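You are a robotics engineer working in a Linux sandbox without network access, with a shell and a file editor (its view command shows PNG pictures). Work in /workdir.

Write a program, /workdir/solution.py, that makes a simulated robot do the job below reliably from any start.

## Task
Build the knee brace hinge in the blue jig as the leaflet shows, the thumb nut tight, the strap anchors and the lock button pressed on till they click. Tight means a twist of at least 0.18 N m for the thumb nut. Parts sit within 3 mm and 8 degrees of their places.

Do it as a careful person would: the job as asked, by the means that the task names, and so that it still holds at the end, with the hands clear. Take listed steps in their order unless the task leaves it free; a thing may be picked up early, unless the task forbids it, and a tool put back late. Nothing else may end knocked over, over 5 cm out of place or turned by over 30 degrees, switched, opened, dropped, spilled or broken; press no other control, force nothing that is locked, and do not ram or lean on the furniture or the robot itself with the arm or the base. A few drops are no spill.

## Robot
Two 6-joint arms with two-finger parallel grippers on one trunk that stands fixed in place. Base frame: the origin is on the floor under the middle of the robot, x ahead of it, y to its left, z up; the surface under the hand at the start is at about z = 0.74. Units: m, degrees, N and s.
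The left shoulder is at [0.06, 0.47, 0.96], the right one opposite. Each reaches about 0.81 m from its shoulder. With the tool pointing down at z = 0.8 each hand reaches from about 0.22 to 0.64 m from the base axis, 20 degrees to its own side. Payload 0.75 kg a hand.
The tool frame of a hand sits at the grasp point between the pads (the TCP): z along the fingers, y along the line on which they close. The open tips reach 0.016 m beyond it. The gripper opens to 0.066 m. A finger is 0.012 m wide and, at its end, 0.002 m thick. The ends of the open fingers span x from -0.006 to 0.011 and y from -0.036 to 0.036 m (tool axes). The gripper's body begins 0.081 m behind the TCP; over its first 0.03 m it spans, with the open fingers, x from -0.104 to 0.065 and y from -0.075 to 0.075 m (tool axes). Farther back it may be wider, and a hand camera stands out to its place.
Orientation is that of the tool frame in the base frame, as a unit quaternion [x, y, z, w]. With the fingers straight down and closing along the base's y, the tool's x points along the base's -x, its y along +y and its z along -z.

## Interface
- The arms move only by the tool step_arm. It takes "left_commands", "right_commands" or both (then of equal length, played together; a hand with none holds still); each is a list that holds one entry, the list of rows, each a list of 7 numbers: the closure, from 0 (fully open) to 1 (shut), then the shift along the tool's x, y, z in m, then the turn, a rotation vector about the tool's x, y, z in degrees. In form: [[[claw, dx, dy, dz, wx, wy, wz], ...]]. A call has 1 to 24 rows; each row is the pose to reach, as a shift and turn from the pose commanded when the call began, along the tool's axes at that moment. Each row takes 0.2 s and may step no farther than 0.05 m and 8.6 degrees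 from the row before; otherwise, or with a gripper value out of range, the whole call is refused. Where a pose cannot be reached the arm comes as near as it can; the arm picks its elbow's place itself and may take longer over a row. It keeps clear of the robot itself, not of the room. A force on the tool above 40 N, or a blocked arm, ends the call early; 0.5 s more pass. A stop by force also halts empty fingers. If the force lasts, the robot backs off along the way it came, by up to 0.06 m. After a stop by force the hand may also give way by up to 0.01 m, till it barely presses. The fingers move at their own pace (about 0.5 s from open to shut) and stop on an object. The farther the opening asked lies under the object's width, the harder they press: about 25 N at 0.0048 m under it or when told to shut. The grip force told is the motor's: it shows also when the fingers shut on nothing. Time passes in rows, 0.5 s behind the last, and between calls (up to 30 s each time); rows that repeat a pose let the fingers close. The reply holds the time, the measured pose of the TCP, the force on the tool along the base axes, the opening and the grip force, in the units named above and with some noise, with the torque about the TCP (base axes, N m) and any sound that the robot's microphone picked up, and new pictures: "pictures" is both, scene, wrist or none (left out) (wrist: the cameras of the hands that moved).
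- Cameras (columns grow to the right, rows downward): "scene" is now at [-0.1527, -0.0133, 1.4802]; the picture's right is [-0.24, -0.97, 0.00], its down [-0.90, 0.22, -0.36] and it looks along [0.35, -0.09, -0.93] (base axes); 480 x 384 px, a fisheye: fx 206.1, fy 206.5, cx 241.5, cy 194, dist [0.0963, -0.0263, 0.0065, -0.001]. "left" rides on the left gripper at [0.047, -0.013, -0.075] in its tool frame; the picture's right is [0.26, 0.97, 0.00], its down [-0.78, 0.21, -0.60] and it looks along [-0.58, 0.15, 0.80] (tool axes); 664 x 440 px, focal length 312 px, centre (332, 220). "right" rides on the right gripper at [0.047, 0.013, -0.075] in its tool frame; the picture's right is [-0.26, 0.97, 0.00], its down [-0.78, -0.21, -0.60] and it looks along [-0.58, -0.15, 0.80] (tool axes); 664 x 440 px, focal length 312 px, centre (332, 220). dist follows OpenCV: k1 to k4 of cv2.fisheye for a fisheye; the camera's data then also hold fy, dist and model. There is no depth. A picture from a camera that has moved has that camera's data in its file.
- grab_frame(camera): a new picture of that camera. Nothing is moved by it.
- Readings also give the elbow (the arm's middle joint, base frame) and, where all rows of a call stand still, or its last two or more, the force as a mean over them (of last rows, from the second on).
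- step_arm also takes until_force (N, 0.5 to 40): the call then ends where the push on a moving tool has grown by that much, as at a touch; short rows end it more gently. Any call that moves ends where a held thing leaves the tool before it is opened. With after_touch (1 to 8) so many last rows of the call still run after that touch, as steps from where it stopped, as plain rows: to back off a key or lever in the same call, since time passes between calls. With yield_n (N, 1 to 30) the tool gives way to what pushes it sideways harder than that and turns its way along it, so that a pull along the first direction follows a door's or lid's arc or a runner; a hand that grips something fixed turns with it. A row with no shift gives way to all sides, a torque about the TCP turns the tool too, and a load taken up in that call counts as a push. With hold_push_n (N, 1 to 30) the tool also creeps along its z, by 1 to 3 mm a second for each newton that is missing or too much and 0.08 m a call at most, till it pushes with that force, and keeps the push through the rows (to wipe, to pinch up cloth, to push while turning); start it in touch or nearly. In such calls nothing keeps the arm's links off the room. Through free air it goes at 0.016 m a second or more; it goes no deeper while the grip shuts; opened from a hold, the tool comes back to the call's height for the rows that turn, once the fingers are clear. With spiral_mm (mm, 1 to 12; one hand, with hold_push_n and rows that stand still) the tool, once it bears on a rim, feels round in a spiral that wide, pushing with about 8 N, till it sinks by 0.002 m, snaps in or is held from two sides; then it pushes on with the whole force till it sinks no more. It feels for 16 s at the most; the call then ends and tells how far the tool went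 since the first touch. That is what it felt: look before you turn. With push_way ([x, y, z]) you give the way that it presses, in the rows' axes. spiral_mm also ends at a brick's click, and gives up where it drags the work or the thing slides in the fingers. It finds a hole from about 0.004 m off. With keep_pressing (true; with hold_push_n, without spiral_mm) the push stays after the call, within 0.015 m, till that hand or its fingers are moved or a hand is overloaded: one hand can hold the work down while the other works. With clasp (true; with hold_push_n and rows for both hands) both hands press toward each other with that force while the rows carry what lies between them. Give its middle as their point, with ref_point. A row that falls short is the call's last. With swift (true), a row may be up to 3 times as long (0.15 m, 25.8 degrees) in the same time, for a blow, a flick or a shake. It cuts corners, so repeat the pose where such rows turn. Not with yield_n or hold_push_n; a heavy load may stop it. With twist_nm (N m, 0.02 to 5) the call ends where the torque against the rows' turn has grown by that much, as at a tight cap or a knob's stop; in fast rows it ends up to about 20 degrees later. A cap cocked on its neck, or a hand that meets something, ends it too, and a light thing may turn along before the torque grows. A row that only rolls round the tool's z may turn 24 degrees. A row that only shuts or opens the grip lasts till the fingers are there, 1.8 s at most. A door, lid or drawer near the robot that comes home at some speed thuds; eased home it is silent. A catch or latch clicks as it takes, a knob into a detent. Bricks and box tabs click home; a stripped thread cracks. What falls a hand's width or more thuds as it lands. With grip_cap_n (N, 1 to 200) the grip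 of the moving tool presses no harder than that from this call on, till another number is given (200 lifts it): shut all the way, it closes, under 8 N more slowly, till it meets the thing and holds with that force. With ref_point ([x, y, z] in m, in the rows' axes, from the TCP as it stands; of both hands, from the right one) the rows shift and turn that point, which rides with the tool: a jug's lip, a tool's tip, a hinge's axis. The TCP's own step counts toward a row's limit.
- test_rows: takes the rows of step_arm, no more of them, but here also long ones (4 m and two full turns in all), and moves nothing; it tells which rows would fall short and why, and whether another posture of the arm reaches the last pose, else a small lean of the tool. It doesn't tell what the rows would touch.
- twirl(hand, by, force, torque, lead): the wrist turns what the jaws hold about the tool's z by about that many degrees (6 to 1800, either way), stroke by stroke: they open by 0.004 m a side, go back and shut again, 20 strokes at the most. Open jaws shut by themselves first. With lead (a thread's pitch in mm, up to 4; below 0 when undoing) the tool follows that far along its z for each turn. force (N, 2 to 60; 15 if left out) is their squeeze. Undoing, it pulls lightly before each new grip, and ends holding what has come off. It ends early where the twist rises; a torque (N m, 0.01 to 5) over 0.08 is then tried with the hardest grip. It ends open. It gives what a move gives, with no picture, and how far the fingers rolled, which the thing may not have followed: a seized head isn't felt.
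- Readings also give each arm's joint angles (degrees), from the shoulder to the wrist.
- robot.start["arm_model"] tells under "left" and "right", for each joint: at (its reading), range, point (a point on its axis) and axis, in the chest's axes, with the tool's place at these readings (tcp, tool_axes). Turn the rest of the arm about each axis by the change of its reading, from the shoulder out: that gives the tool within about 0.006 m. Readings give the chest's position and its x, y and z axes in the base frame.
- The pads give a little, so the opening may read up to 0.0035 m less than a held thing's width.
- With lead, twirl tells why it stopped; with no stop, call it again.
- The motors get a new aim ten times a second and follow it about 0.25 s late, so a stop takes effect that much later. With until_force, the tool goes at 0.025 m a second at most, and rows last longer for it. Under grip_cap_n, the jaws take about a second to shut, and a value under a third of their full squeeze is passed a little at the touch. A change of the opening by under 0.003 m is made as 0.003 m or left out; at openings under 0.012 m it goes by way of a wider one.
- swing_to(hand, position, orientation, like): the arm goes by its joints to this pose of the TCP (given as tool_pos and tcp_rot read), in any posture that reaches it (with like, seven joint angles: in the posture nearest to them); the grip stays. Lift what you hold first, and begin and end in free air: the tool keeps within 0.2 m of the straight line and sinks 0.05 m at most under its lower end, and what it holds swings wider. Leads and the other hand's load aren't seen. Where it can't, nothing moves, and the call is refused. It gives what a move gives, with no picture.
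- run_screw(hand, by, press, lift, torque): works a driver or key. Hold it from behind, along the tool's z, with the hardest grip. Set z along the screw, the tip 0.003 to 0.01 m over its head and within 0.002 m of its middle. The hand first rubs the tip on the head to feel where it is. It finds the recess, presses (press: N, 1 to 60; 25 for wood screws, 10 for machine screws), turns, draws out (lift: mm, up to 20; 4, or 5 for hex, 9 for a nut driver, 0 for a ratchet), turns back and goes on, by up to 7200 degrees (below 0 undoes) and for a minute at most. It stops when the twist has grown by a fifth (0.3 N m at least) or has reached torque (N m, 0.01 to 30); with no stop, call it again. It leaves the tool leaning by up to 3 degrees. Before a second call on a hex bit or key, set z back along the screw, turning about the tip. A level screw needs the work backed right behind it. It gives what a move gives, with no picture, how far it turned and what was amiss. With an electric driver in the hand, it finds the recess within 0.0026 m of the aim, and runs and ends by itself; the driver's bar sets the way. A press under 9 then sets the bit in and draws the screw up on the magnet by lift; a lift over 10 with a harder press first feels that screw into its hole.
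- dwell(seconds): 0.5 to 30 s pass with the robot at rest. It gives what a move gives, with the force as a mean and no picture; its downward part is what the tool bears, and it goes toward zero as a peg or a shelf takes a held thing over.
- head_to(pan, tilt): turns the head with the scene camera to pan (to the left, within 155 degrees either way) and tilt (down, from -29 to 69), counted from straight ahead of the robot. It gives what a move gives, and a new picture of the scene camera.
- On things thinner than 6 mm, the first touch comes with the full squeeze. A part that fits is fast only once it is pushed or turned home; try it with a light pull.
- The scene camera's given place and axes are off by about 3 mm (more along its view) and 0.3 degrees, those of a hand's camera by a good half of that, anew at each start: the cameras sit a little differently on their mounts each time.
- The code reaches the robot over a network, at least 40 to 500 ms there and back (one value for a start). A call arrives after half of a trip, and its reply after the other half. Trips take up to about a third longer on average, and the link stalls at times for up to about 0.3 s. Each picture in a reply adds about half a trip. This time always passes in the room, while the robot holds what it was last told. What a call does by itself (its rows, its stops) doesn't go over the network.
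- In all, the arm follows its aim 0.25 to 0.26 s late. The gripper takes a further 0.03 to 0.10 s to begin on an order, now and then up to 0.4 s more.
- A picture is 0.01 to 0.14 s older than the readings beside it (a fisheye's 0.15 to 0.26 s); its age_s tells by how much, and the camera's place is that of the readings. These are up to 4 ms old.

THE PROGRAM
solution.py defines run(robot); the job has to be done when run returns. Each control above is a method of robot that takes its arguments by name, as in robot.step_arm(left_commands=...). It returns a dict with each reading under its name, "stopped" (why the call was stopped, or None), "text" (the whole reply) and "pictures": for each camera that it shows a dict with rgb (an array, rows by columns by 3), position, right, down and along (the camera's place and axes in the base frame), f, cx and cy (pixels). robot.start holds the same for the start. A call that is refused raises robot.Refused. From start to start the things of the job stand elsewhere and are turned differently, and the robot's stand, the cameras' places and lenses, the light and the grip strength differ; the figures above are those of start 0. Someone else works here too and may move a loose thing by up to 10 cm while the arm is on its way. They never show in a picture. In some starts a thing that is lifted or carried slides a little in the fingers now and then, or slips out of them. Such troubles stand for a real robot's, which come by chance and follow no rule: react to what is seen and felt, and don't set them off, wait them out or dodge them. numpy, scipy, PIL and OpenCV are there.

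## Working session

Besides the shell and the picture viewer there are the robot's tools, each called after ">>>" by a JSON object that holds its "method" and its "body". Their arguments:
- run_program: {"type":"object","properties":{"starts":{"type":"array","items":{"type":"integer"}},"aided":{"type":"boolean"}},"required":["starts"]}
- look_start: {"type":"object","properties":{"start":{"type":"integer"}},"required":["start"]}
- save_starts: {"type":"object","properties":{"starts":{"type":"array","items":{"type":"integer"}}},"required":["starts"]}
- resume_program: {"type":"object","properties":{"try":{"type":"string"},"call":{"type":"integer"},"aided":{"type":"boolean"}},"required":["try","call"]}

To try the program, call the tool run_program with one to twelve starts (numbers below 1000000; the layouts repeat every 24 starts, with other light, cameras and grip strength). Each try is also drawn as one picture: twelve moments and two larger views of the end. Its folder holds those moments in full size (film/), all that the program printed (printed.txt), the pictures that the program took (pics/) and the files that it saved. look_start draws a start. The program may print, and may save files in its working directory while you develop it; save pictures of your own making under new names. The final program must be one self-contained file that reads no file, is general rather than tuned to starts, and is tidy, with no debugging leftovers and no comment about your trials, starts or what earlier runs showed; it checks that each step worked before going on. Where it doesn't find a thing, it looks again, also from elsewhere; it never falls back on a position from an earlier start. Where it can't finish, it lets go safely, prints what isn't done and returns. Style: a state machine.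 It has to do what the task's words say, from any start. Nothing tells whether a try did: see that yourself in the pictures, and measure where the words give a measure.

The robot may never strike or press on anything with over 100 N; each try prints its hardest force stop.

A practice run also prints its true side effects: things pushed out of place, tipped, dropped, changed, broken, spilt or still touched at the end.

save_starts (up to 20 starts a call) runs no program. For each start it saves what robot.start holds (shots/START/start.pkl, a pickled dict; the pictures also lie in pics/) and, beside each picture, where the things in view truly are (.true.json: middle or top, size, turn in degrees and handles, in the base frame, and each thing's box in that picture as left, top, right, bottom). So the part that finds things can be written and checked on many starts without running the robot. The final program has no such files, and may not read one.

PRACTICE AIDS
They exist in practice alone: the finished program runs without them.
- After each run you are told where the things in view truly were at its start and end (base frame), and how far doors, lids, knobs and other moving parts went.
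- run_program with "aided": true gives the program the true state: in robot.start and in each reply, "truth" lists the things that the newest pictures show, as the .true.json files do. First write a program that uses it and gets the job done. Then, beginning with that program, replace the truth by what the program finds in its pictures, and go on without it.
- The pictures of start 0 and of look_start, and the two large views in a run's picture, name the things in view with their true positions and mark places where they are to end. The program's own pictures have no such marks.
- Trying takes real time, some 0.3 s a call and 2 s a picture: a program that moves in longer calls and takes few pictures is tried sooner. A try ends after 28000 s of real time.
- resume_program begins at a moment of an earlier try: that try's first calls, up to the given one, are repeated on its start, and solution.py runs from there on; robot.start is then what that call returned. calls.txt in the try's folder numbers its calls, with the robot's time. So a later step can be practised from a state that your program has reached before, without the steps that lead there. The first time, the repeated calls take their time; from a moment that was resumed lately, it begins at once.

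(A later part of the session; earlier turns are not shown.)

```bash
cd /workdir; cat src/i_job.py
```

```text
# ---------------------------------------------------------------- the job

SEATED = spread(0.8 * MM, 2 * DEG, 2 * DEG, 3 * MM)
ON_TRAY = level(1.5 * MM, 2 * DEG)
SOFT_GRIP = {"pad": 7}
PRESS_FORCES, TIGHT_TWIST = (29, 33, 33), 0.3
# Where a part may be set down to be taken anew: in the tray's frame, and on either side of the table.
TRAY_SPOTS = [pose([0, y * MM, 7.3 * MM]) for y in (20, 60)]
TABLE_SPOTS = [pose([x, y * side, TABLE_Z]) for x in (0.55, 0.64) for y in (0.32, 0.41, 0.5) for side in (1, -1)]
# Where to try a part that doesn't go in: mm along and across the hand's direction.
SEARCH = ((0, 0), (-0.6, 0), (0.8, 0), (-1.5, 0), (0, 1.3), (0, -1.3), (1.7, 0), (-0.3, 0))
# Where the left hand looks for things (x, y, tilt of the hand, turn of the hand); the right one mirrors it.
VIEWS = ((0.44, 0.39, 0, 0), (0.6, 0.4, 5, 25), (0.4, 0.33, 0, 20), (0.69, 0.36, 15, 0), (0.58, 0.29, 5, -20),
         (0.77, 0.34, 22, -15), (0.45, 0.5, 0, 0), (0.72, 0.48, 18, 10), (0.68, 0.22, 20, 15), (0.46, 0.12, 0, 0))


def in_fingers(part, shift, angle):
    """Covariance for a held part that may slide by shift (mm along the tool's axes) and turn about the fingertips."""
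    about = lever(part.local[:3, 3] - GRIP_POINT)
    return about @ np.diag(np.square([*np.multiply(shift, MM), angle, angle, angle])) @ about.T


def viewpoint(hand, x, y, tilt, swivel=0, distance=0.3):
    """The pose from which the hand's camera sees a point of the table clear of the fingers."""
    rotation = leaning(heading_to(hand, (x, y)) + swivel * DEG, tilt * DEG)
    seen = camera_mount(hand)[:3, 3] + distance * np.array([-0.38, 0.08 * SIDE[hand], 0.92])
    return pose([x, y, TABLE_Z] - rotation @ seen, rotation)


def side_view(hand, x, y, tilt, swivel):
    return viewpoint(hand, x, y * SIDE[hand], tilt, swivel * SIDE[hand])


def views_of(point, distance):
    """Ways to look at a point from above, the nearer hand's first, as (hand, pose)."""
    reach = {hand: norm(point[:2] - shoulder(hand)[:2]) for hand in HANDS}
    return [(hand, viewpoint(hand, *point[:2], np.clip((reach[hand] + 0.3 - distance - 0.46) * 90, 0, 32), swivel, distance))
            for swivel in (0, 25 * SIDE[min(HANDS, key=reach.get)]) for hand in sorted(HANDS, key=reach.get) if reach[hand] < 0.82]


def resting_pose(hand):
    return pose([0.34, 0.43 * SIDE[hand], 0.94], leaning(-0.15 * SIDE[hand], 0))


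class Job:
    """A state machine: each state is a method that returns the next one."""

    def __init__(self, robot):
        self.robot = robot
        self.scene = Scene(robot)
        self.arms = self.scene.arms
        self.placed = []
        self.part = self.plan = self.stroke = None
        self.origin = self.stopover = self.last_seen = None
        self.aside = np.zeros(3)
        self.tries = self.strokes = self.stops = self.upsets = 0
        self.twists = [0.08]
        self.struck = None

    @property
    def step(self):
        return STEPS[len(self.placed)]

    def run(self, state):
        while state:
            LOG("state", job=self, state=state)
            try:
                state = state()
            except Interrupted as interruption:
                self.struck, self.upsets = interruption.args[0], self.upsets + 1
                state = self.recover if self.upsets < 20 else self.report
            except self.robot.Refused:
                state = self.report if state == self.give_up else self.give_up

    # ------------------------------------------------------------ moving about

    def go(self, arm, goal):
        """Travel to goal over everything, with the other arm out of the way."""
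        other = self.arms[HANDS[1 - HANDS.index(arm.hand)]]
        way = np.linspace(arm.tool.world()[:2, 3], goal[:2, 3], 10)
        if np.linalg.norm(way - other.tool.world()[:2, 3], axis=1).min() < 0.38:
            self.rest(other)
        self.cross(arm, goal)

    def rest(self, arm):
        if norm(gap(arm.tool.world(), resting_pose(arm.hand))[:3]) > 0.05:
            self.cross(arm, resting_pose(arm.hand))

    def load(self, arm):
        """Points on the hand and on what it holds, in the tool's frame."""
        held = [thing for thing in self.scene.things if thing.parent is arm.tool]
        return np.vstack([hand_skin(arm.opening)[::3]] + [apply(thing.local, solid.corners) for thing in held for solid in thing.kind.solids])

    def cross(self, arm, goal):
        relief, load = Relief(self.scene.standing()), self.load(arm)
        arm.travel(goal, lambda tool: relief.rise(apply(tool, load), 15) + 0.014)

    def lift(self, arm, least):
        """Go straight up until the hand and its load are clear of all that stands near."""
        arm.rise(max(least, Relief(self.scene.standing()).rise(apply(arm.tool.world(), self.load(arm)), 8) + 0.008))

    def come_down(self, arm, goal, point, tolerance, look=lambda: True, depth=0.0):
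        """Bring a point of the hand to its place at goal(), ready to sink by depth, unless a last look on the way fails."""
        for attempt in range(5):
            ways = arm.hover(goal(), depth)
            LOG("hover", arm=arm, goal=goal(), point=point())
            if attempt in (0, 2) and not look():
                return False
            lack, within = ways @ arm.lacking(goal(), point()), tolerance * (1 + 0.2 * attempt)
            near = -within < lack.min() and lack.max() < 2.3 * SLANT * GLIDE + within
            if (near or attempt == 4) and arm.glide(goal(), point(), ways) < within:
                break
        return True

    def scan(self, hand, view, floor=0.0):
        arm = self.arms[hand]
        arm.open_on_the_way(FULL_OPENING)
        self.go(arm, view)
        self.scene.take_stock(arm, self.scene.photograph(arm), self.missing(), floor)

    # ------------------------------------------------------------ parts and their seats

    def loose(self, name):
        return [thing for thing in self.scene.things if thing.name == name and not thing.lost and thing not in self.placed]

    def missing(self):
        names = [step.name for step in STEPS[len(self.placed):]]
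        return [name for name in sorted(set(names)) for _ in range(names.count(name) - len(self.loose(name)))]

    def base(self):
        return self.scene.jig if self.step.on is None else self.placed[self.step.on]

    def guides(self):
        """The placed parts whose pins or holes the part of this step has to meet, and the top one on the post."""
        steps = [] if self.step.on is None else [self.step.on, *BAR_CUFFS.get(self.step.name, ())]
        on_post = [part for part, step in zip(self.placed, STEPS) if step.on == HUB == self.step.on]
        return [self.placed[k] for k in steps] + on_post[-1:]

    def stir(self):
        """Whatever is touched may shift within its play."""
        for part in self.placed[HUB:HUB + 1] + self.guides():
            part.loosen(level(0.4 * MM, 0.15 * DEG) * (1 if part.parent is self.scene.jig else 0.25))

    def seat(self):
        """Where the part of this step belongs, given how the parts under it lie."""
        step, jig = self.step, self.scene.jig.world()
        base = inverse(jig) @ self.base().world()
        x, y, _ = apply(base, [step.x * MM, step.y * MM, (step.z + step.gate) * MM - base[2, 3]])
        studs = np.array([apply(inverse(jig), self.placed[k].world()[:3, 3])[:2] - [x, y] for k in BAR_CUFFS.get(step.name, ())])
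        if len(studs):
            yaw = -np.mean(studs[:, 0] / studs[:, 1])
        elif step.name in ("button", "anchor"):
            yaw = yaw_of(inverse(jig) @ self.placed[THIGH_BAR if y > 0 else CALF_BAR].world())
        else:
            yaw = -y / 0.038 if step.name == "plate" else 0.0
        return jig @ pose([x, y, step.z * MM], rot_z(yaw))

    def target(self):
        """Where the part is going, turned the way in which it is to go in."""
        if self.stopover is not None:
            return self.stopover
        seat, period = self.seat(), self.part.kind.period * DEG
        turned = yaw_of(self.plan.seat) - yaw_of(seat)
        return seat @ yawed(round(turned / period) * period if period > 90 * DEG else turned)

    def plan_for(self, part, spots):
        """How to take a part to its seat: by way of one of the spots, if there are any."""
        task = (self.arms.values(), Relief(self.scene.standing(part)), part.kind, part.world(), self.seat(), self.step)
        return plan_relay(*task, spots) if spots else plan_move(*task)

    def over(self, height, back=0.0):
        """The hand's pose that holds the part so high over where it is going: level, or as nearly so as is within reach."""
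        plan, place, hold = self.plan, shifted(self.target(), self.aside), inverse(self.part.local)
        slip = gap(place @ plan.hold, place @ hold) * [0, 0, 0, 1, 1, 0]
        tools = [nudge(place, share * slip) @ hold for share in np.linspace(0, 1, 6)]
        return backed(next((tool for tool in tools if within_reach(plan.arm, raised(tool, plan.drop))), tools[-1]), height, back)

    def look_at_held(self, *others):
        part, arm = self.part, self.plan.arm
        if part.name in SOFT_GRIP:
            part.kind = squeezed(KINDS[part.name], arm.opening)
        return self.scene.look(arm, *others, part)

    def held_point(self):
        return self.part.local[:3, 3]

    def height(self):
        """How far the part is above where it is going."""
        return (self.part.world() - self.target())[2, 3]

    def went_in(self, step, height):
        """Tells whether the held part has gone in as far as this height. If it hasn't, it is lifted off again."""
        part, arm = self.part, self.plan.arm
        part.loosen(0.1 * part.play)
        self.stir()
        self.look_at_held()
        LOG(f"entered {height / MM:.0f} at {self.height() / MM:.1f} tilt {tilt_of(part.world()) / DEG:.1f}", arm=arm, goal=self.over(height), point=self.held_point())
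        in_line = norm(gap(part.world(), self.target())[:2]) < 4 * MM and tilt_of(part.world()) < (step.askew + 2.5) * DEG
        if in_line and self.height() < height + 3.7 * MM:
            return True
        lowest = min(self.height(), -arm.lacking(self.over(0), GRIP_POINT)[2])
        arm.rise((step.gate + 12) * MM - lowest, 0.006)
        part.loosen(0.1 * part.play)
        return False

    def insert(self, step, drop, search):
        """Lower the held part to the height drop over where it is going. Where it is held up, try a little to the side."""
        part, arm, gate = self.part, self.plan.arm, step.gate * MM

        def look():
            self.look_at_held(*self.guides())
            return True

        def enter():
            arm.creep(8 * MM)
            return self.went_in(step, gate - 6 * MM)

        def lower():
            arm.sink(self.over(drop), self.held_point())
            return self.went_in(step, drop)

        def caught_thread():
            """A nut that seemed held up may have caught the thread, and then has brought the plate up with it."""
            return part.name == "nut" and not self.scene.look(arm, self.placed[PLATE])[0]

        for along, across in search:
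            self.go(arm, self.over(gate + 0.025, 0.03))
            look()
            if not within_reach(arm, self.over(drop)) or tilt_of(self.over(0) @ part.local) > step.askew * DEG:
                break
            self.aside = rot_z(heading_of(arm.tool.world())) @ [along - step.short, across, 0] * MM
            self.come_down(arm, lambda: self.over(gate + 1.5 * MM), self.held_point, step.within * MM, look, gate - drop)
            if (gate - drop < 15 * MM or enter()) and (lower() or caught_thread() and lower()):
                return True
        return False

    def sits(self):
        off, period = gap(self.part.world(), self.seat()), self.part.kind.period * DEG
        turned = abs(wrap(yaw_of(self.part.world()) - yaw_of(self.seat()), period)) if period > 90 * DEG else 0.0
        LOG(f"sits {self.part.name} {(off[:3] / MM).round(1)} tilt {tilt_of(self.part.world()) / DEG:.1f} turned {turned / DEG:.1f}")
        return norm(off[:2]) < 3 * MM and off[2] < 1.8 * MM and tilt_of(self.part.world()) < 3 * DEG and turned < 8 * DEG

    def lose(self):
        self.part.lost, self.last_seen = True, self.part.world()[:3, 3]

    # ------------------------------------------------------------ states: finding things

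    def start(self):
        for hand, arm in self.arms.items():
            self.scene.calibrate(arm, arm.shot(self.robot.start["pictures"][hand]))
            arm.swing(resting_pose(hand))
        for pan, tilt in ((0, 50), (10, 40), (-10, 60)):
            picture = self.robot.head_to(pan=pan, tilt=tilt)["pictures"]["scene"]
            jig, tray = (find_board(picture, KINDS[name].solids[0], tint) for name, tint in (("jig", 1), ("tray", -1)))
            if jig is not None and tray is not None:
                break
        else:
            return self.give_up
        rough = spread(6 * MM, 0.01 * DEG, 1.2 * DEG, 0.05 * MM)
        self.scene.jig, self.scene.tray = self.scene.add("jig", None, jig, rough, None), self.scene.add("tray", None, tray, rough, None)
        for name, *at in TRAY_PLACES:
            self.scene.add(name, self.scene.tray, pose(np.array(at) * MM), level(0.7 * MM, 0.3 * DEG), ON_TRAY)
        return self.survey

    def survey(self):
        """Each hand first finds its own errors by the jig and the tray, and then the loose parts on its side."""
        for hand in HANDS[::-1]:
            arm = self.arms[hand]
            for view in ((0.5, 0.14, 0, 0), (0.52, 0.18, 10, -20), (0.5, 0.1, 0, 20)):
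                self.go(arm, side_view(hand, *view))
                if self.scene.photograph(arm).anchored:
                    break
            else:
                return self.give_up
            self.scan(hand, side_view(hand, *VIEWS[0]))
        for view, hand in itertools.product(VIEWS[1:5], HANDS[::-1]):
            if self.missing():
                self.scan(hand, side_view(hand, *view))
        LOG(f"missing {self.missing()}")
        return self.choose

    def search(self):
        """Look for the part of this step: first about where it was last seen, then all over the table."""
        before = len(self.loose(self.step.name))
        near = [] if self.last_seen is None else views_of(self.last_seen, 0.28)
        for k, (hand, view) in enumerate(near + [(hand, side_view(hand, *view)) for view in VIEWS for hand in HANDS]):
            self.scan(hand, view, 13 * MM if k < len(near) else 0.0)
            if len(self.loose(self.step.name)) > before:
                self.last_seen = None
                return self.choose
        return self.give_up

    def choose(self):
        """Settle which part to take for this step, with which hand and by which grip."""
        if len(self.placed) == len(STEPS):
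            return self.withdraw
        self.tries += 1
        if self.tries > 7:
            return self.give_up
        for spots in ([], [self.scene.tray.world() @ spot for spot in TRAY_SPOTS], TABLE_SPOTS):
            options = [(plan, part) for part in self.loose(self.step.name) if (plan := self.plan_for(part, spots))]
            if options:
                break
        else:
            return self.search
        self.plan, self.part = min(options, key=lambda option: option[0].cost)
        self.stopover, self.aside = self.plan.seat if spots else None, np.zeros(3)
        self.part.local = inverse(self.part.outer()) @ self.plan.start
        LOG(f"plan {self.step.name} {self.plan.arm.hand} cost {self.plan.cost:.1f} tilt {180 - tilt_of(self.plan.hold) / DEG:.0f} drop {self.plan.drop / MM:.1f} relay {bool(spots)} width {self.plan.width / MM:.0f} skew {self.plan.skew / DEG:.0f}")
        return self.pick

    # ------------------------------------------------------------ states: moving a part

    def pick(self):
        part, plan, arm = self.part, self.plan, self.plan.arm

        def grasp(up=0.0, back=0.0):
            return backed(part.world() @ yawed(plan.skew) @ plan.hold, up, back)

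        def in_place():
            part.lost = not self.scene.look(arm, part)[0]
            moved = gap(part.world(), plan.start)
            return not part.lost and norm(moved[:3]) < 0.01 and norm(moved[3:]) < 10 * DEG

        arm.open_on_the_way(plan.opening)
        self.go(arm, grasp(0.055, 0.035))
        if not (in_place() and self.come_down(arm, grasp, lambda: GRIP_POINT, 1.2 * MM, in_place)):
            self.last_seen = part.world()[:3, 3]
            return self.search if part.lost else self.choose
        arm.sink(grasp(-plan.deeper), GRIP_POINT)
        LOG("grasp", arm=arm, goal=grasp())
        arm.grip(0, grip_cap_n=SOFT_GRIP.get(part.name, 200))
        LOG(f"  opening {arm.opening / MM:.1f} of {plan.width / MM:.0f}")
        arm.held_width = plan.width * (0.7 if part.name in SOFT_GRIP else 1)
        if not arm.holds() or arm.opening > plan.width + 2 * MM + abs(plan.skew) * 0.015:
            arm.grip(plan.opening)
            self.lift(arm, 0.03)
            part.loosen(part.play)
            return self.choose
        self.origin = part.world()
        part.local = part.local @ yawed(plan.skew)
        part.hand_over(arm.tool)
        part.play = in_fingers(part, (2.5, 1.5, 2.5), 5 * DEG)
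        part.loosen(in_fingers(part, (0.4, 1.5, 0.4), 0.7 * DEG) + part.play * abs(plan.skew) * 3)
        across = lever(GRIP_POINT - inverse(plan.hold)[:3, 3])[1] / (0.3 * MM)
        self.scene.belief.absorb(arm.tool, part, Fit(inverse(plan.hold), np.outer(across, across), np.zeros(6), 1, 1))
        self.lift(arm, 0.03)
        return self.place if self.stopover is None else self.set_down

    def set_down(self):
        """Leave the part at the stopover, on its peg if it has one there, to be taken anew."""
        part, plan, arm = self.part, self.plan, self.plan.arm
        gate = max(0.0, Relief(self.scene.standing()).rise(self.stopover[None, :3, 3], 0))
        if not self.insert(self.step._replace(gate=gate / MM, within=1.2, askew=45), 0, SEARCH[:3]):
            self.come_down(arm, lambda: self.over(gate + 1.5 * MM), self.held_point, 2 * MM)
            arm.sink(self.over(0), self.held_point())
        arm.grip(plan.width + 2 * LET_GO)
        part.put(None, self.stopover, level(2 * MM, 3 * DEG), LOOSE)
        self.lift(arm, 0.03)
        return self.choose

    def place(self):
        """Put the part in its seat. If it won't go in, it goes back to where it came from for a new grip."""
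        if self.insert(self.step, self.plan.drop, SEARCH):
            return self.release
        self.stopover = self.origin
        return self.set_down

    def release(self):
        part, plan, arm, base = self.part, self.plan, self.plan.arm, self.base()
        arm.grip(plan.width + 2 * LET_GO)
        play = 0.7 * MM if base is self.scene.jig else 0.35 * MM
        part.put(base, inverse(base.world()) @ self.target(), spread(play, 0.3 * DEG, 1.2 * DEG, 0.3 * MM), SEATED)
        self.stir()
        self.lift(arm, 0.02)
        arm.open_on_the_way(FULL_OPENING)
        return self.check

    def check(self):
        """See that the part sits in its seat; if it doesn't, it is taken anew."""
        part, arm = self.part, self.plan.arm
        views = [(arm.hand, backed(arm.tool.world(), 0.015, 0.04))] + views_of(part.world()[:3, 3], 0.22)
        seen = False
        for hand, view in views:
            self.arms[hand].open_on_the_way(FULL_OPENING)
            self.go(self.arms[hand], view)
            if self.scene.look(self.arms[hand], part, *self.guides())[0]:
                if self.sits():
                    return self.reach_nut if part.name == "nut" else self.press if self.step.home else self.next_step
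                seen = True
        if seen:
            return self.choose
        self.lose()
        return self.search

    def next_step(self):
        self.placed.append(self.part)
        self.tries = 0
        return self.choose

    # ------------------------------------------------------------ states: screwing and pressing home

    def stroke_start(self):
        return shifted(self.stroke.hold, self.part.world()[:3, 3])

    def reach_nut(self):
        nut = self.part
        self.stroke = plan_stroke(self.arms.values(), Relief(self.scene.standing(nut)), raised(self.seat(), -self.step.home * MM))
        arm = self.stroke.arm
        LOG(f"stroke {arm.hand} {self.stroke.angle / DEG:.0f}")
        arm.open_on_the_way(NUT_OPENING)
        self.go(arm, backed(self.stroke_start(), 0.04, 0.02))
        self.scene.look(arm, nut)
        self.come_down(arm, self.stroke_start, lambda: GRIP_POINT, 2 * MM)
        return self.screw

    def wind(self, start, centre, pieces):
        """Grip the nut and turn it through a stroke, piece by piece. Tells whether the twist rose to tight on the way."""
        arm, angle = self.stroke.arm, self.stroke.angle / pieces
        arm.open_on_the_way(0)
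        for k in range(1, pieces + 1):
            end = raised(swivelled(start, centre, -k * angle), -1.5 * MM * k / pieces)
            arm.swivel(end, centre, -angle, free=False, fingers_first=k == 1, grip_cap_n=200)
            LOG(f"turned {k}/{pieces} twist {arm.twist(centre):.2f}", arm=arm, goal=end)
            if arm.twist(centre) > np.median(self.twists) + TIGHT_TWIST:
                arm.slide(arm.tool.world(), free=False)
                return True
            self.twists.append(arm.twist(centre))
        return False

    def screw(self):
        """One stroke. The nut is tight when it is down and two strokes in a row end on the twist."""
        nut, arm = self.part, self.stroke.arm
        centre, start, heading = nut.world()[:3, 3], self.stroke_start(), heading_of(arm.tool.world())
        left = self.height() + self.step.home * MM
        tight = self.wind(start, centre, int(self.stroke.angle / ((13 if left < 1.1 * MM or self.stops else 45) * DEG)) + 1)
        turned, gripped = wrap(heading - heading_of(arm.tool.world())), arm.opening > 0.03
        self.strokes, self.stops = self.strokes + 1, self.stops + 1 if tight and gripped and left < 2.2 * MM else 0
        arm.open_on_the_way(NUT_OPENING)
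        arm.swivel(start, centre, turned, fingers_first=True)
        nut.local = nut.local @ yawed(-turned)
        nut.loosen(spread(0.1 * MM, 0.1 * DEG, 8 * DEG, 0.4 * MM))
        self.placed[HUB].loosen(level(0.4 * MM, 0))
        seen = self.scene.look(arm, nut)[0]
        LOG(f"stroke {self.strokes} turned {turned / DEG:.0f} tight {tight} height {self.height() / MM:.1f}", arm=arm, goal=self.stroke_start())
        worn_out = self.strokes * self.stroke.angle > 24 * np.pi
        if self.stops < 2 and (seen or gripped) and not worn_out:
            return self.screw
        self.lift(arm, 0.03)
        for part in self.placed:
            part.loosen(level(0.4 * MM, 0.5 * DEG))
        return self.next_step if self.stops >= 2 else self.give_up if worn_out else self.check

    def press(self):
        """Set the fingertips on the part and press until it clicks."""
        part = self.part
        press = plan_press(self.arms.values(), Relief(self.scene.standing(part)), part.world())
        arm = press.arm

        def touch():
            return raised(part.world() @ press.hold, 1 * MM)

        for force in PRESS_FORCES:
            arm.open_on_the_way(FULL_OPENING)
            self.go(arm, backed(touch(), 0.03, 0.015))
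            self.scene.look(arm, part)
            arm.open_on_the_way(PRESS_OPENING)
            self.come_down(arm, touch, lambda: TIP_CORNER, 1.5 * MM)
            arm.sink(raised(touch(), -1.5 * MM), TIP_CORNER)
            arm.creep(35 * MM, force, arm.giving_way())
            LOG(f"pressed {arm.hand} {180 - tilt_of(press.hold) / DEG:.0f}", arm=arm, goal=touch(), point=TIP_CORNER)
            clicked = arm.heard("click", "snap")
            arm.rise(0.025)
            part.loosen(spread(0.3 * MM, 0.3 * DEG, 1 * DEG, 1.5 * MM))
            self.scene.look(arm, part)
            LOG(f"clicked {clicked} height {self.height() / MM:.1f}")
            if clicked or self.height() < (0.6 - self.step.home) * MM:
                return self.next_step
        return self.give_up

    # ------------------------------------------------------------ states: trouble, and the end

    def recover(self):
        """After a stop or a slip: get the hand clear, and go on with what it still holds."""
        part, arm = self.part, self.struck
        carried = part is not None and part.parent is arm.tool
        arm.send([arm.command] * 2) if carried and arm.holds() else arm.grip(min(FULL_OPENING, max(arm.opening + 2 * LET_GO, 0.02)))
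        if carried and arm.held_width and not arm.flipped():
            part.loosen(part.play)
            self.lift(arm, 0.02)
            return self.place if self.stopover is None else self.set_down
        if carried:
            self.lose()
            part.put(None, self.origin, level(2 * MM, 3 * DEG), LOOSE)
            part.lost = True
        self.lift(arm, 0.03)
        if arm.flipped():
            arm.rise(0.1)
            arm.swing(resting_pose(arm.hand))
        if part is None:
            return self.survey
        return self.search if carried else self.check if part.parent is self.base() else self.choose

    def give_up(self):
        """Let go safely: what is held goes back to where it was taken from."""
        if self.part is not None and isinstance(self.part.parent, Tool):
            self.stopover = self.origin
            self.set_down()
        return self.withdraw

    def withdraw(self):
        for arm in self.arms.values():
            self.rest(arm)
        return self.report

    def report(self):
        left = [step.name for step in STEPS[len(self.placed):]]
        print("Not done: " + ", ".join(left) if left else "The hinge is built.")


def run(robot):
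    job = Job(robot)
    job.run(job.start)
```

```bash
cd /workdir; cat src/a_geometry.py src/b_models.py src/d_arm_model.py
```

```text
import itertools
from collections import namedtuple

import cv2
import numpy as np
from scipy.spatial import ConvexHull
from scipy.spatial.transform import Rotation

MM = 0.001
DEG = np.pi / 180
TABLE_Z = 0.74
DOWN = np.array([0.0, 0.0, -1.0])
HANDS = ("left", "right")
SIDE = {"left": 1.0, "right": -1.0}


# ---------------------------------------------------------------- poses (4 x 4 matrices)

def turn(vector):
    return cv2.Rodrigues(np.asarray(vector, float))[0]


def turn_vector(matrix):
    return Rotation.from_matrix(matrix).as_rotvec()


def rot_y(angle):
    return turn([0.0, angle, 0.0])


def rot_z(angle):
    return turn([0.0, 0.0, angle])


def pose(position=(0, 0, 0), rotation=None):
    result = np.eye(4)
    result[:3, 3] = position
    if rotation is not None:
        result[:3, :3] = rotation
    return result


def yawed(angle):
    return pose(rotation=rot_z(angle))


def inverse(t):
    return pose(-t[:3, :3].T @ t[:3, 3], t[:3, :3].T)


def apply(t, points):
    return np.asarray(points) @ t[:3, :3].T + t[:3, 3]


def nudge(t, step):
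    """Shift by step[:3] and turn by step[3:] about the pose's own origin, in its parent's axes."""
    return pose(t[:3, 3] + step[:3], turn(step[3:]) @ t[:3, :3])


def gap(a, b):
    """The step that nudges b to a."""
    return np.r_[a[:3, 3] - b[:3, 3], turn_vector(a[:3, :3] @ b[:3, :3].T)]


def shifted(t, shift):
    return pose(t[:3, 3] + shift, t[:3, :3])


def raised(t, height):
    return shifted(t, [0, 0, height])


def swivelled(t, centre, angle):
    """A pose turned about the upright through centre."""
    return pose(centre, rot_z(angle)) @ shifted(t, -centre)


def heading_of(tool):
    return np.arctan2(-tool[1, 0], -tool[0, 0])


def backed(tool, up, back=0.0):
    """A hand's pose, raised and drawn back from where it is heading."""
    return shifted(tool, rot_z(heading_of(tool)) @ [-back, 0, up])


def yaw_of(t):
    return np.arctan2(t[1, 0] - t[0, 1], t[0, 0] + t[1, 1])


def tilt_of(t):
    return np.arccos(np.clip(t[2, 2], -1, 1))


def wrap(angle, period=2 * np.pi):
    return (angle + period / 2) % period - period / 2


def norm(vector):
    return float(np.linalg.norm(vector))


def spread(shift, tilt, yaw=None, height=None):
    """Covariance of a pose step."""
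    height = shift if height is None else height
    yaw = tilt if yaw is None else yaw
    return np.diag(np.square([shift, shift, height, tilt, tilt, yaw]))


def lever(arm):
    """Takes a step about one point to the same step about a point that lies arm away."""
    result = np.eye(6)
    result[:3, 3:] = np.cross(np.eye(3), -np.asarray(arm, float))
    return result


def both_halves(rotation):
    """Takes a step into other axes."""
    return np.kron(np.eye(2), rotation)


# ---------------------------------------------------------------- convex solids

class Solid:
    """A convex piece of a thing. Corners are given in mm."""

    def __init__(self, corners, colour, seen=True):
        self.corners = np.asarray(corners, float) * MM
        self.colour = colour
        self.seen = seen
        hull = ConvexHull(self.corners)
        self.planes = hull.equations[np.unique(hull.equations.round(5), axis=0, return_index=True)[1]]
        self.triangles = self.corners[hull.simplices]

    def skin(self, spacing):
        """Points all over its surface."""
        points = []
        for triangle in self.triangles:
            count = int(np.linalg.norm(triangle - np.roll(triangle, 1, 0), axis=1).max() / spacing * 1.5) + 1
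            shares = np.array([(i, j, count - i - j) for i in range(count + 1) for j in range(count + 1 - i)]) / count
            points.append(shares @ triangle)
        points = np.vstack(points)
        return np.vstack([self.corners, points[np.unique(np.rint(points / spacing), axis=0, return_index=True)[1]]])


def ring(radius, x=0.0, y=0.0, sides=None, phase=0.0):
    sides = sides or (12 if radius < 3 else 20 if radius < 8 else 44)
    angles = (np.arange(sides) + phase) * 2 * np.pi / sides
    return np.c_[x + radius * np.cos(angles), y + radius * np.sin(angles)]


def oblong(length, width, x=0.0, y=0.0, round_=0.0):
    """Outline that is length long along x, with points along long sides so that it can be cut at the camera."""
    a, b = length / 2 - round_, width / 2 - round_
    if round_:
        arc = np.linspace(0, np.pi / 2, 6)
        quarter = np.c_[a + round_ * np.cos(arc), b + round_ * np.sin(arc)]
    else:
        quarter = np.array([[a, b]])
    along_x = [[u, width / 2] for u in np.arange(0, a - 5, 20)] if length > 70 else []
    along_y = [[length / 2, v] for v in np.arange(0, b - 5, 20)] if width > 70 else []
    quarter = np.vstack([quarter, *along_x, *along_y])
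    return np.vstack([quarter * s for s in ((1, 1), (1, -1), (-1, 1), (-1, -1))]) + [x, y]


def stack(colour, *levels, seen=True):
    """The solid spanned by outlines at heights."""
    return Solid(np.vstack([np.c_[line, np.full(len(line), z)] for line, z in levels]), colour, seen)


def prism(colour, outline, low, high, seen=True):
    return stack(colour, (outline, low), (outline, high), seen=seen)


def mark(colour, outline, z, layer=1):
    return prism(colour, outline, z, z + 0.03 * layer)


def peg(x, y, radius, low, high, tip, point):
    """A steel pin whose last tip mm taper to the radius point."""
    sides = len(ring(radius))
    return stack("steel", (ring(radius, x, y), low), (ring(radius, x, y), high - tip), (ring(point, x, y, sides), high))


def fill_hull(image, pixels, value):
    hull = cv2.convexHull(np.clip(pixels * 16, -1e6, 1e6).round().astype(np.int32))
    cv2.fillConvexPoly(image, hull, value, shift=4)


def grown(image, cells):
    return cv2.dilate(image, cv2.getStructuringElement(cv2.MORPH_ELLIPSE, (2 * cells + 1, 2 * cells + 1)))


# ---------------------------------------------------------------- what the things look like (mm)

# Colour of each surface as a share of the table's (red, green, blue), and how much its brightness varies.
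COLOURS = {
    "unknown": (0.6, 0.6, 0.6, 3.0), "table": (0.95, 0.95, 0.95, 0.12), "finger": (0.17, 0.17, 0.16, 0.5),
    "blue": (0.48, 0.67, 0.87, 0.18), "block": (1.08, 1.06, 0.98, 0.1), "block side": (0.5, 0.52, 0.52, 0.35),
    "steel": (0.5, 0.52, 0.55, 0.38), "wood": (0.73, 0.56, 0.36, 0.25), "navy": (0.19, 0.34, 0.66, 0.25),
    "black": (0.27, 0.27, 0.27, 0.27), "nylon": (1.0, 1.0, 0.91, 0.17), "nylon side": (0.55, 0.55, 0.5, 0.35),
    "alu": (0.95, 0.97, 0.95, 0.15), "hole": (0.35, 0.3, 0.25, 0.5), "teal": (0.35, 0.8, 0.8, 0.2),
    "orange": (1.1, 0.65, 0.35, 0.2), "grey": (0.75, 0.77, 0.77, 0.12), "grey side": (0.5, 0.5, 0.5, 0.25),
    "red": (0.86, 0.27, 0.24, 0.25), "green": (0.25, 0.65, 0.3, 0.25), "foam": (0.13, 0.17, 0.3, 0.3),
    "shell": (0.55, 0.56, 0.58, 0.18), "slot": (0.25, 0.25, 0.25, 0.3), "brass": (0.55, 0.38, 0.1, 0.35),
    "dark": (0.08, 0.07, 0.07, 0.5), "strip": (0.65, 0.65, 0.62, 0.4), "dark red": (0.35, 0.08, 0.07, 0.4),
}
SIGNS = list(itertools.product((1, -1), repeat=2))
NESTS = ((105, 19), (195, 19), (-95, 26), (-175, 26))
WASHER_PEGS = ((28.5, -80), (28.5, -20), (-28.5, -20))
PIN_HOLES = {"green pin": (-18.6, 10.75), "red pin": (-18.6, -10.75)}


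def jig_solids():
    solids = [prism("blue", oblong(121.6, 458, 0, 10), 0, 12.2)]
    for y, top in NESTS:
        outline = oblong(80, 37.8, 0, y)
        solids += [prism("block side", outline, 12.2, top), mark("block", outline, top)]
        pins = [(51.2, 0), (-51.2, 0)] + [(28 * s, 28.5 * t) for s, t in SIGNS]
        solids += [peg(a, y + b, 2.8, 12.2, top + 9, 2, 1.9) for a, b in pins]
    solids += [peg(38.1, 10.6 * s, 2.8, 12.2, 55.6, 2, 1.9) for s in (1, -1)]
    solids += [peg(23.15 * s, 23.15 * t, 2.8, 12.2, 28.5, 2, 1.9) for s, t in SIGNS]
    return solids + [prism("steel", ring(3.9, 51.8 * s, 10 + 221 * t), 12.2, 16.7) for s, t in SIGNS]


def tray_solids():
    solids = [prism("wood", oblong(110, 519.4, 1.5, 9.8), 0, 7.3), prism("wood", oblong(20, 62, -28.5, -102, 3), 7.3, 22)]
    solids += [prism("wood", oblong(94.5, 7, 0, y), 7.3, 18) for y in (110, 235)]
    for x, y in WASHER_PEGS + ((-4.8, -200),):
        solids += [prism("wood", ring(6, x, y), 7.3, 18), prism("steel", ring(3, x, y), 18, 23.3, seen=False)]
    return solids


def tabbed(colour, radius, width, low, high):
    return [prism(colour, ring(radius), low, high), prism(colour, oblong(24, width, 32), low, high)]


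def bar_solids(end, holes, label):
    outline = np.vstack([ring(11, 0, end - 11 * np.sign(end)), oblong(22, abs(end) - 11, 0, (end - 11 * np.sign(end)) / 2)])
    return [prism("alu", outline, 0, 4), prism("alu", ring(13.9), 0, 4.01), mark("hole", ring(4.5), 4),
            *[mark("hole", ring(4.75, 0, y), 4) for y in holes], mark(label, oblong(15.7, 39.7, 0, sum(holes) / 2), 4)]


def washer_solids():
    return [prism("nylon side", ring(13), 0, 3), mark("nylon", ring(13), 3), mark("nylon side", ring(4.5), 3, 2)]


def plate_solids():
    holes = [ring(3.45, *hole) for hole in (*PIN_HOLES.values(), (-21.5, 0))] + [ring(4.45)]
    return tabbed("grey side", 29, 14.1, 0, 8) + tabbed("grey", 29, 14.1, 8, 8.03) + [mark("hole", hole, 8, 2) for hole in holes]


def pin_solids(colour):
    head = stack(colour, (ring(5.2), 25), (ring(5.95), 25.7), (ring(5.95), 34.3), (ring(5.2), 35))
    return [head, prism("steel", ring(3), 0, 25)]


def cuff_solids():
    outline = oblong(94.9, 49.8, round_=12)
    return [prism("foam", outline, 0, 5.8), prism("shell", outline, 5.8, 12), peg(0, 0, 4.05, 12, 26, 2.9, 1.6),
            *[mark("slot", oblong(4, 34, x), 12) for x in (38, -38)]]


def nut_solids():
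    return [prism("black", ring(18, sides=12), 12, 24), prism("brass", ring(8.6, sides=24), 0, 12), mark("dark", ring(4.1), 24)]


def button_solids():
    return [prism("red", oblong(33.9, 21.9, round_=4), 4, 15), prism("red", oblong(31.7, 15.7), 0, 4), mark("dark red", ring(4.5), 15)]


def anchor_solids():
    return [prism("black", oblong(51.7, 27.8, round_=3.3), 3.5, 15), prism("black", oblong(49.8, 21.6), 0, 3.5),
            mark("dark", ring(4.5), 15), *[mark("strip", oblong(5.4, 22.2, x), 15) for x in (18.6, -18.6)]]


def finger_solids(side):
    """One finger of the shut gripper, in the tool's frame."""
    tip = [[x, y, 16] for x in (8.8, -1.07) for y in (-0.24, 1.27)]
    middle = [[-18, 4.28, -33], [-18, 17.87, -33], [18.89, 4.79, -33], [18.89, 21.77, -33]]
    back = list(itertools.product((-27, 21), (6, 27), (-57,)))
    knuckle = [[x, y, z] for x, z in ring(9, 19, -49) for y in (5, 28)]
    root = list(itertools.product((-27, 21), (6, 30), (-81,)))
    pieces = (tip + middle, middle + back, back + knuckle + root)
    return [Solid(np.multiply(piece, [1, side, 1]), "finger", seen=piece is pieces[0]) for piece in pieces]


FINGERS = {side: finger_solids(side) for side in (1, -1)}
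PALM = [prism("finger", oblong(50, 150, -2), -111, -81, seen=False), prism("finger", oblong(64, 64), -200, -111, seen=False),
        prism("finger", oblong(80, 50, -64), -150, -95, seen=False)]
LENS = [prism("finger", oblong(40, 60, 45), -105, -75, seen=False)]
TABLE = [prism("table", oblong(700, 1300), -20, 0, seen=False)]

# period: the turn in degrees after which a thing looks the same (0: round). grips: where the fingertips may take it,
# each as (direction of the hand in degrees, x, y, z, width between the fingers), the best ones first.
Kind = namedtuple("Kind", "solids period grips")
KINDS = {
    "jig": Kind(jig_solids(), 360, []),
    "tray": Kind(tray_solids(), 360, []),
    "cuff": Kind(cuff_solids(), 180, [(0, x, 0, 9, 50) for x in (0, -12, 12)] + [(way, 0, 0, 20.5, 8) for way in range(15, 180, 15)]),
    "pad": Kind([prism("navy", ring(28.5), 0, 10)], 0, [(0, 0, 0, 8.5, 58)]),
    "hub": Kind(tabbed("black", 28.9, 13.7, 0, 5.7) + [peg(0, 0, 3.95, 5.7, 46, 2, 3.1)], 360,
                [(way, 0, 0, 36, 8) for way in range(-84, 85, 6)]),
    "washer": Kind(washer_solids(), 0, [(0, 0, 0, 2, 26)]),
    "thigh bar": Kind(bar_solids(221.6, (105, 195), "teal") + [peg(0, 55, 4, 4, 13, 2.4, 2.1)], 360,
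                      [(-90, 0, y, 2.5, 22) for y in (135, 125, 145, 155)]),
    "calf bar": Kind(bar_solids(-199.2, (-95, -175), "orange"), 360, [(90, 0, -y, 2.5, 22) for y in (135, 125, 115, 145, 160)]),
    "plate": Kind(plate_solids(), 360, [(way, 0, 0, 4.5, 58) for way in range(-66, 67, 6)]),
    "green pin": Kind(pin_solids("green"), 0, [(0, 0, 0, 31.5, 12)]),
    "red pin": Kind(pin_solids("red"), 0, [(0, 0, 0, 31.5, 12)]),
    "nut": Kind(nut_solids(), 30, [(15, 0, 0, 19, 35)]),
    "button": Kind(button_solids(), 180, [(0, 0, 0, 11.5, 22), (90, 0, 0, 11.5, 34)]),
    "anchor": Kind(anchor_solids(), 180, [(0, 0, 0, 11.5, 28), (90, 0, 0, 11.5, 52)]),
}


def squeezed(kind, opening):
    """A soft part as it looks between the fingers."""
    share = (opening - 0.5 * MM) / np.ptp(kind.solids[0].corners[:, 1])
    return kind._replace(solids=[Solid(solid.corners / MM * [1, share, 1], solid.colour) for solid in kind.solids])


TRAY_PLACES = [("washer", *at, 18) for at in WASHER_PEGS] + [
    ("plate", -4.8, -200, 18), ("green pin", -28.5, -80.8, 8), ("red pin", -28.5, -122.8, 8),
    ("thigh bar", 28.8, 45, 18), ("calf bar", -26.2, 250, 18)]


# ---------------------------------------------------------------- the arms' geometry

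UPPER_ARM, FOREARM, HAND, FULL_OPENING = 0.3059, 0.3, 0.2, 0.066
# The joint angles that plans keep within. The wrist stays bent one way: the arm can't follow a path through straight.
JOINT_LOW = np.array([-170, -85, 19, -140, 15, -165])
JOINT_HIGH = np.array([170, 81, 160, 140, 120, 165])
JOINT_ZERO = np.array([0, 11.31, -11.31, 0, 0, 0]) * DEG


def shoulder(hand):
    return np.array([0.06, 0.47 * SIDE[hand], 0.96])


def camera_mount(hand):
    side = SIDE[hand]
    right, along = np.array([0.2563 * side, 0.9666, 0]), np.array([-0.5769, 0.1523 * side, 0.8025])
    axes = Rotation.from_matrix(np.c_[right, np.cross(along, right), along]).as_matrix()
    return pose([0.0471, -0.0125 * side, -0.0753], axes)


def forward(hand, q):
    """The tool's pose at these joint angles, and how a step of it follows from a step of the joints."""
    side = SIDE[hand]
    axes = ([0, 0, -side], [0, 1, 0], [0, 1, 0], [0, 0, -side], [0, 1, 0], [0, 0, -side])
    links = (0, UPPER_ARM, FOREARM, 0, 0, HAND)
    rotation, point, joints = np.eye(3), shoulder(hand), []
    for axis, angle, link in zip(axes, q, links):
        joints.append((point, rotation @ axis))
        rotation = rotation @ turn(np.multiply(axis, angle))
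        point = point + rotation[:, 2] * link
    points, ways = np.array(joints).transpose(1, 0, 2)
    return pose(point, rotation), np.c_[np.cross(ways, point - points), ways].T


def joints_for(hand, tool):
    """The joint angles for a tool pose, with the elbow up and the wrist bent the usual way."""
    side = SIDE[hand]
    wrist = tool[:3, 3] - HAND * tool[:3, 2] - shoulder(hand)
    length = min(norm(wrist), UPPER_ARM + FOREARM - 1e-6)
    heading = np.arctan2(wrist[1], wrist[0])
    elbow = np.arccos(np.clip((length ** 2 - UPPER_ARM ** 2 - FOREARM ** 2) / (2 * UPPER_ARM * FOREARM), -1, 1))
    lift = np.arctan2(norm(wrist[:2]), wrist[2]) - np.arctan2(FOREARM * np.sin(elbow), UPPER_ARM + FOREARM * np.cos(elbow))
    rest = (rot_z(heading) @ rot_y(lift + elbow)).T @ tool[:3, :3]
    roll, bend, spin = np.arctan2(rest[1, 2], rest[0, 2]), np.arccos(np.clip(rest[2, 2], -1, 1)), np.arctan2(rest[2, 1], -rest[2, 0])
    return np.array([-side * heading, lift, elbow, -side * roll, bend, -side * spin])


def weight_torques(hand, q):
    """About what the arm's own weight asks of each joint."""
    tool, slopes = forward(hand, q)
    torques = slopes.T @ lever(-0.11 * tool[:3, 2]).T @ [0, 0, -9.0, 0, 0, 0]
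    return torques + np.array([0, 3.8 * np.sin(q[1]), 0, 0, 0, 0]) + np.array([0, 1.4, 1.4, 0, 0, 0]) * np.sin(q[1] + q[2])


def leaning(heading, tilt):
    """The tool's orientation with the fingers leaning toward heading by tilt, and closing level."""
    return rot_z(heading) @ rot_y(-tilt) @ np.diag([-1.0, 1.0, -1.0])


def heading_to(hand, point):
    return np.arctan2(point[1] - shoulder(hand)[1], point[0] - shoulder(hand)[0])
```

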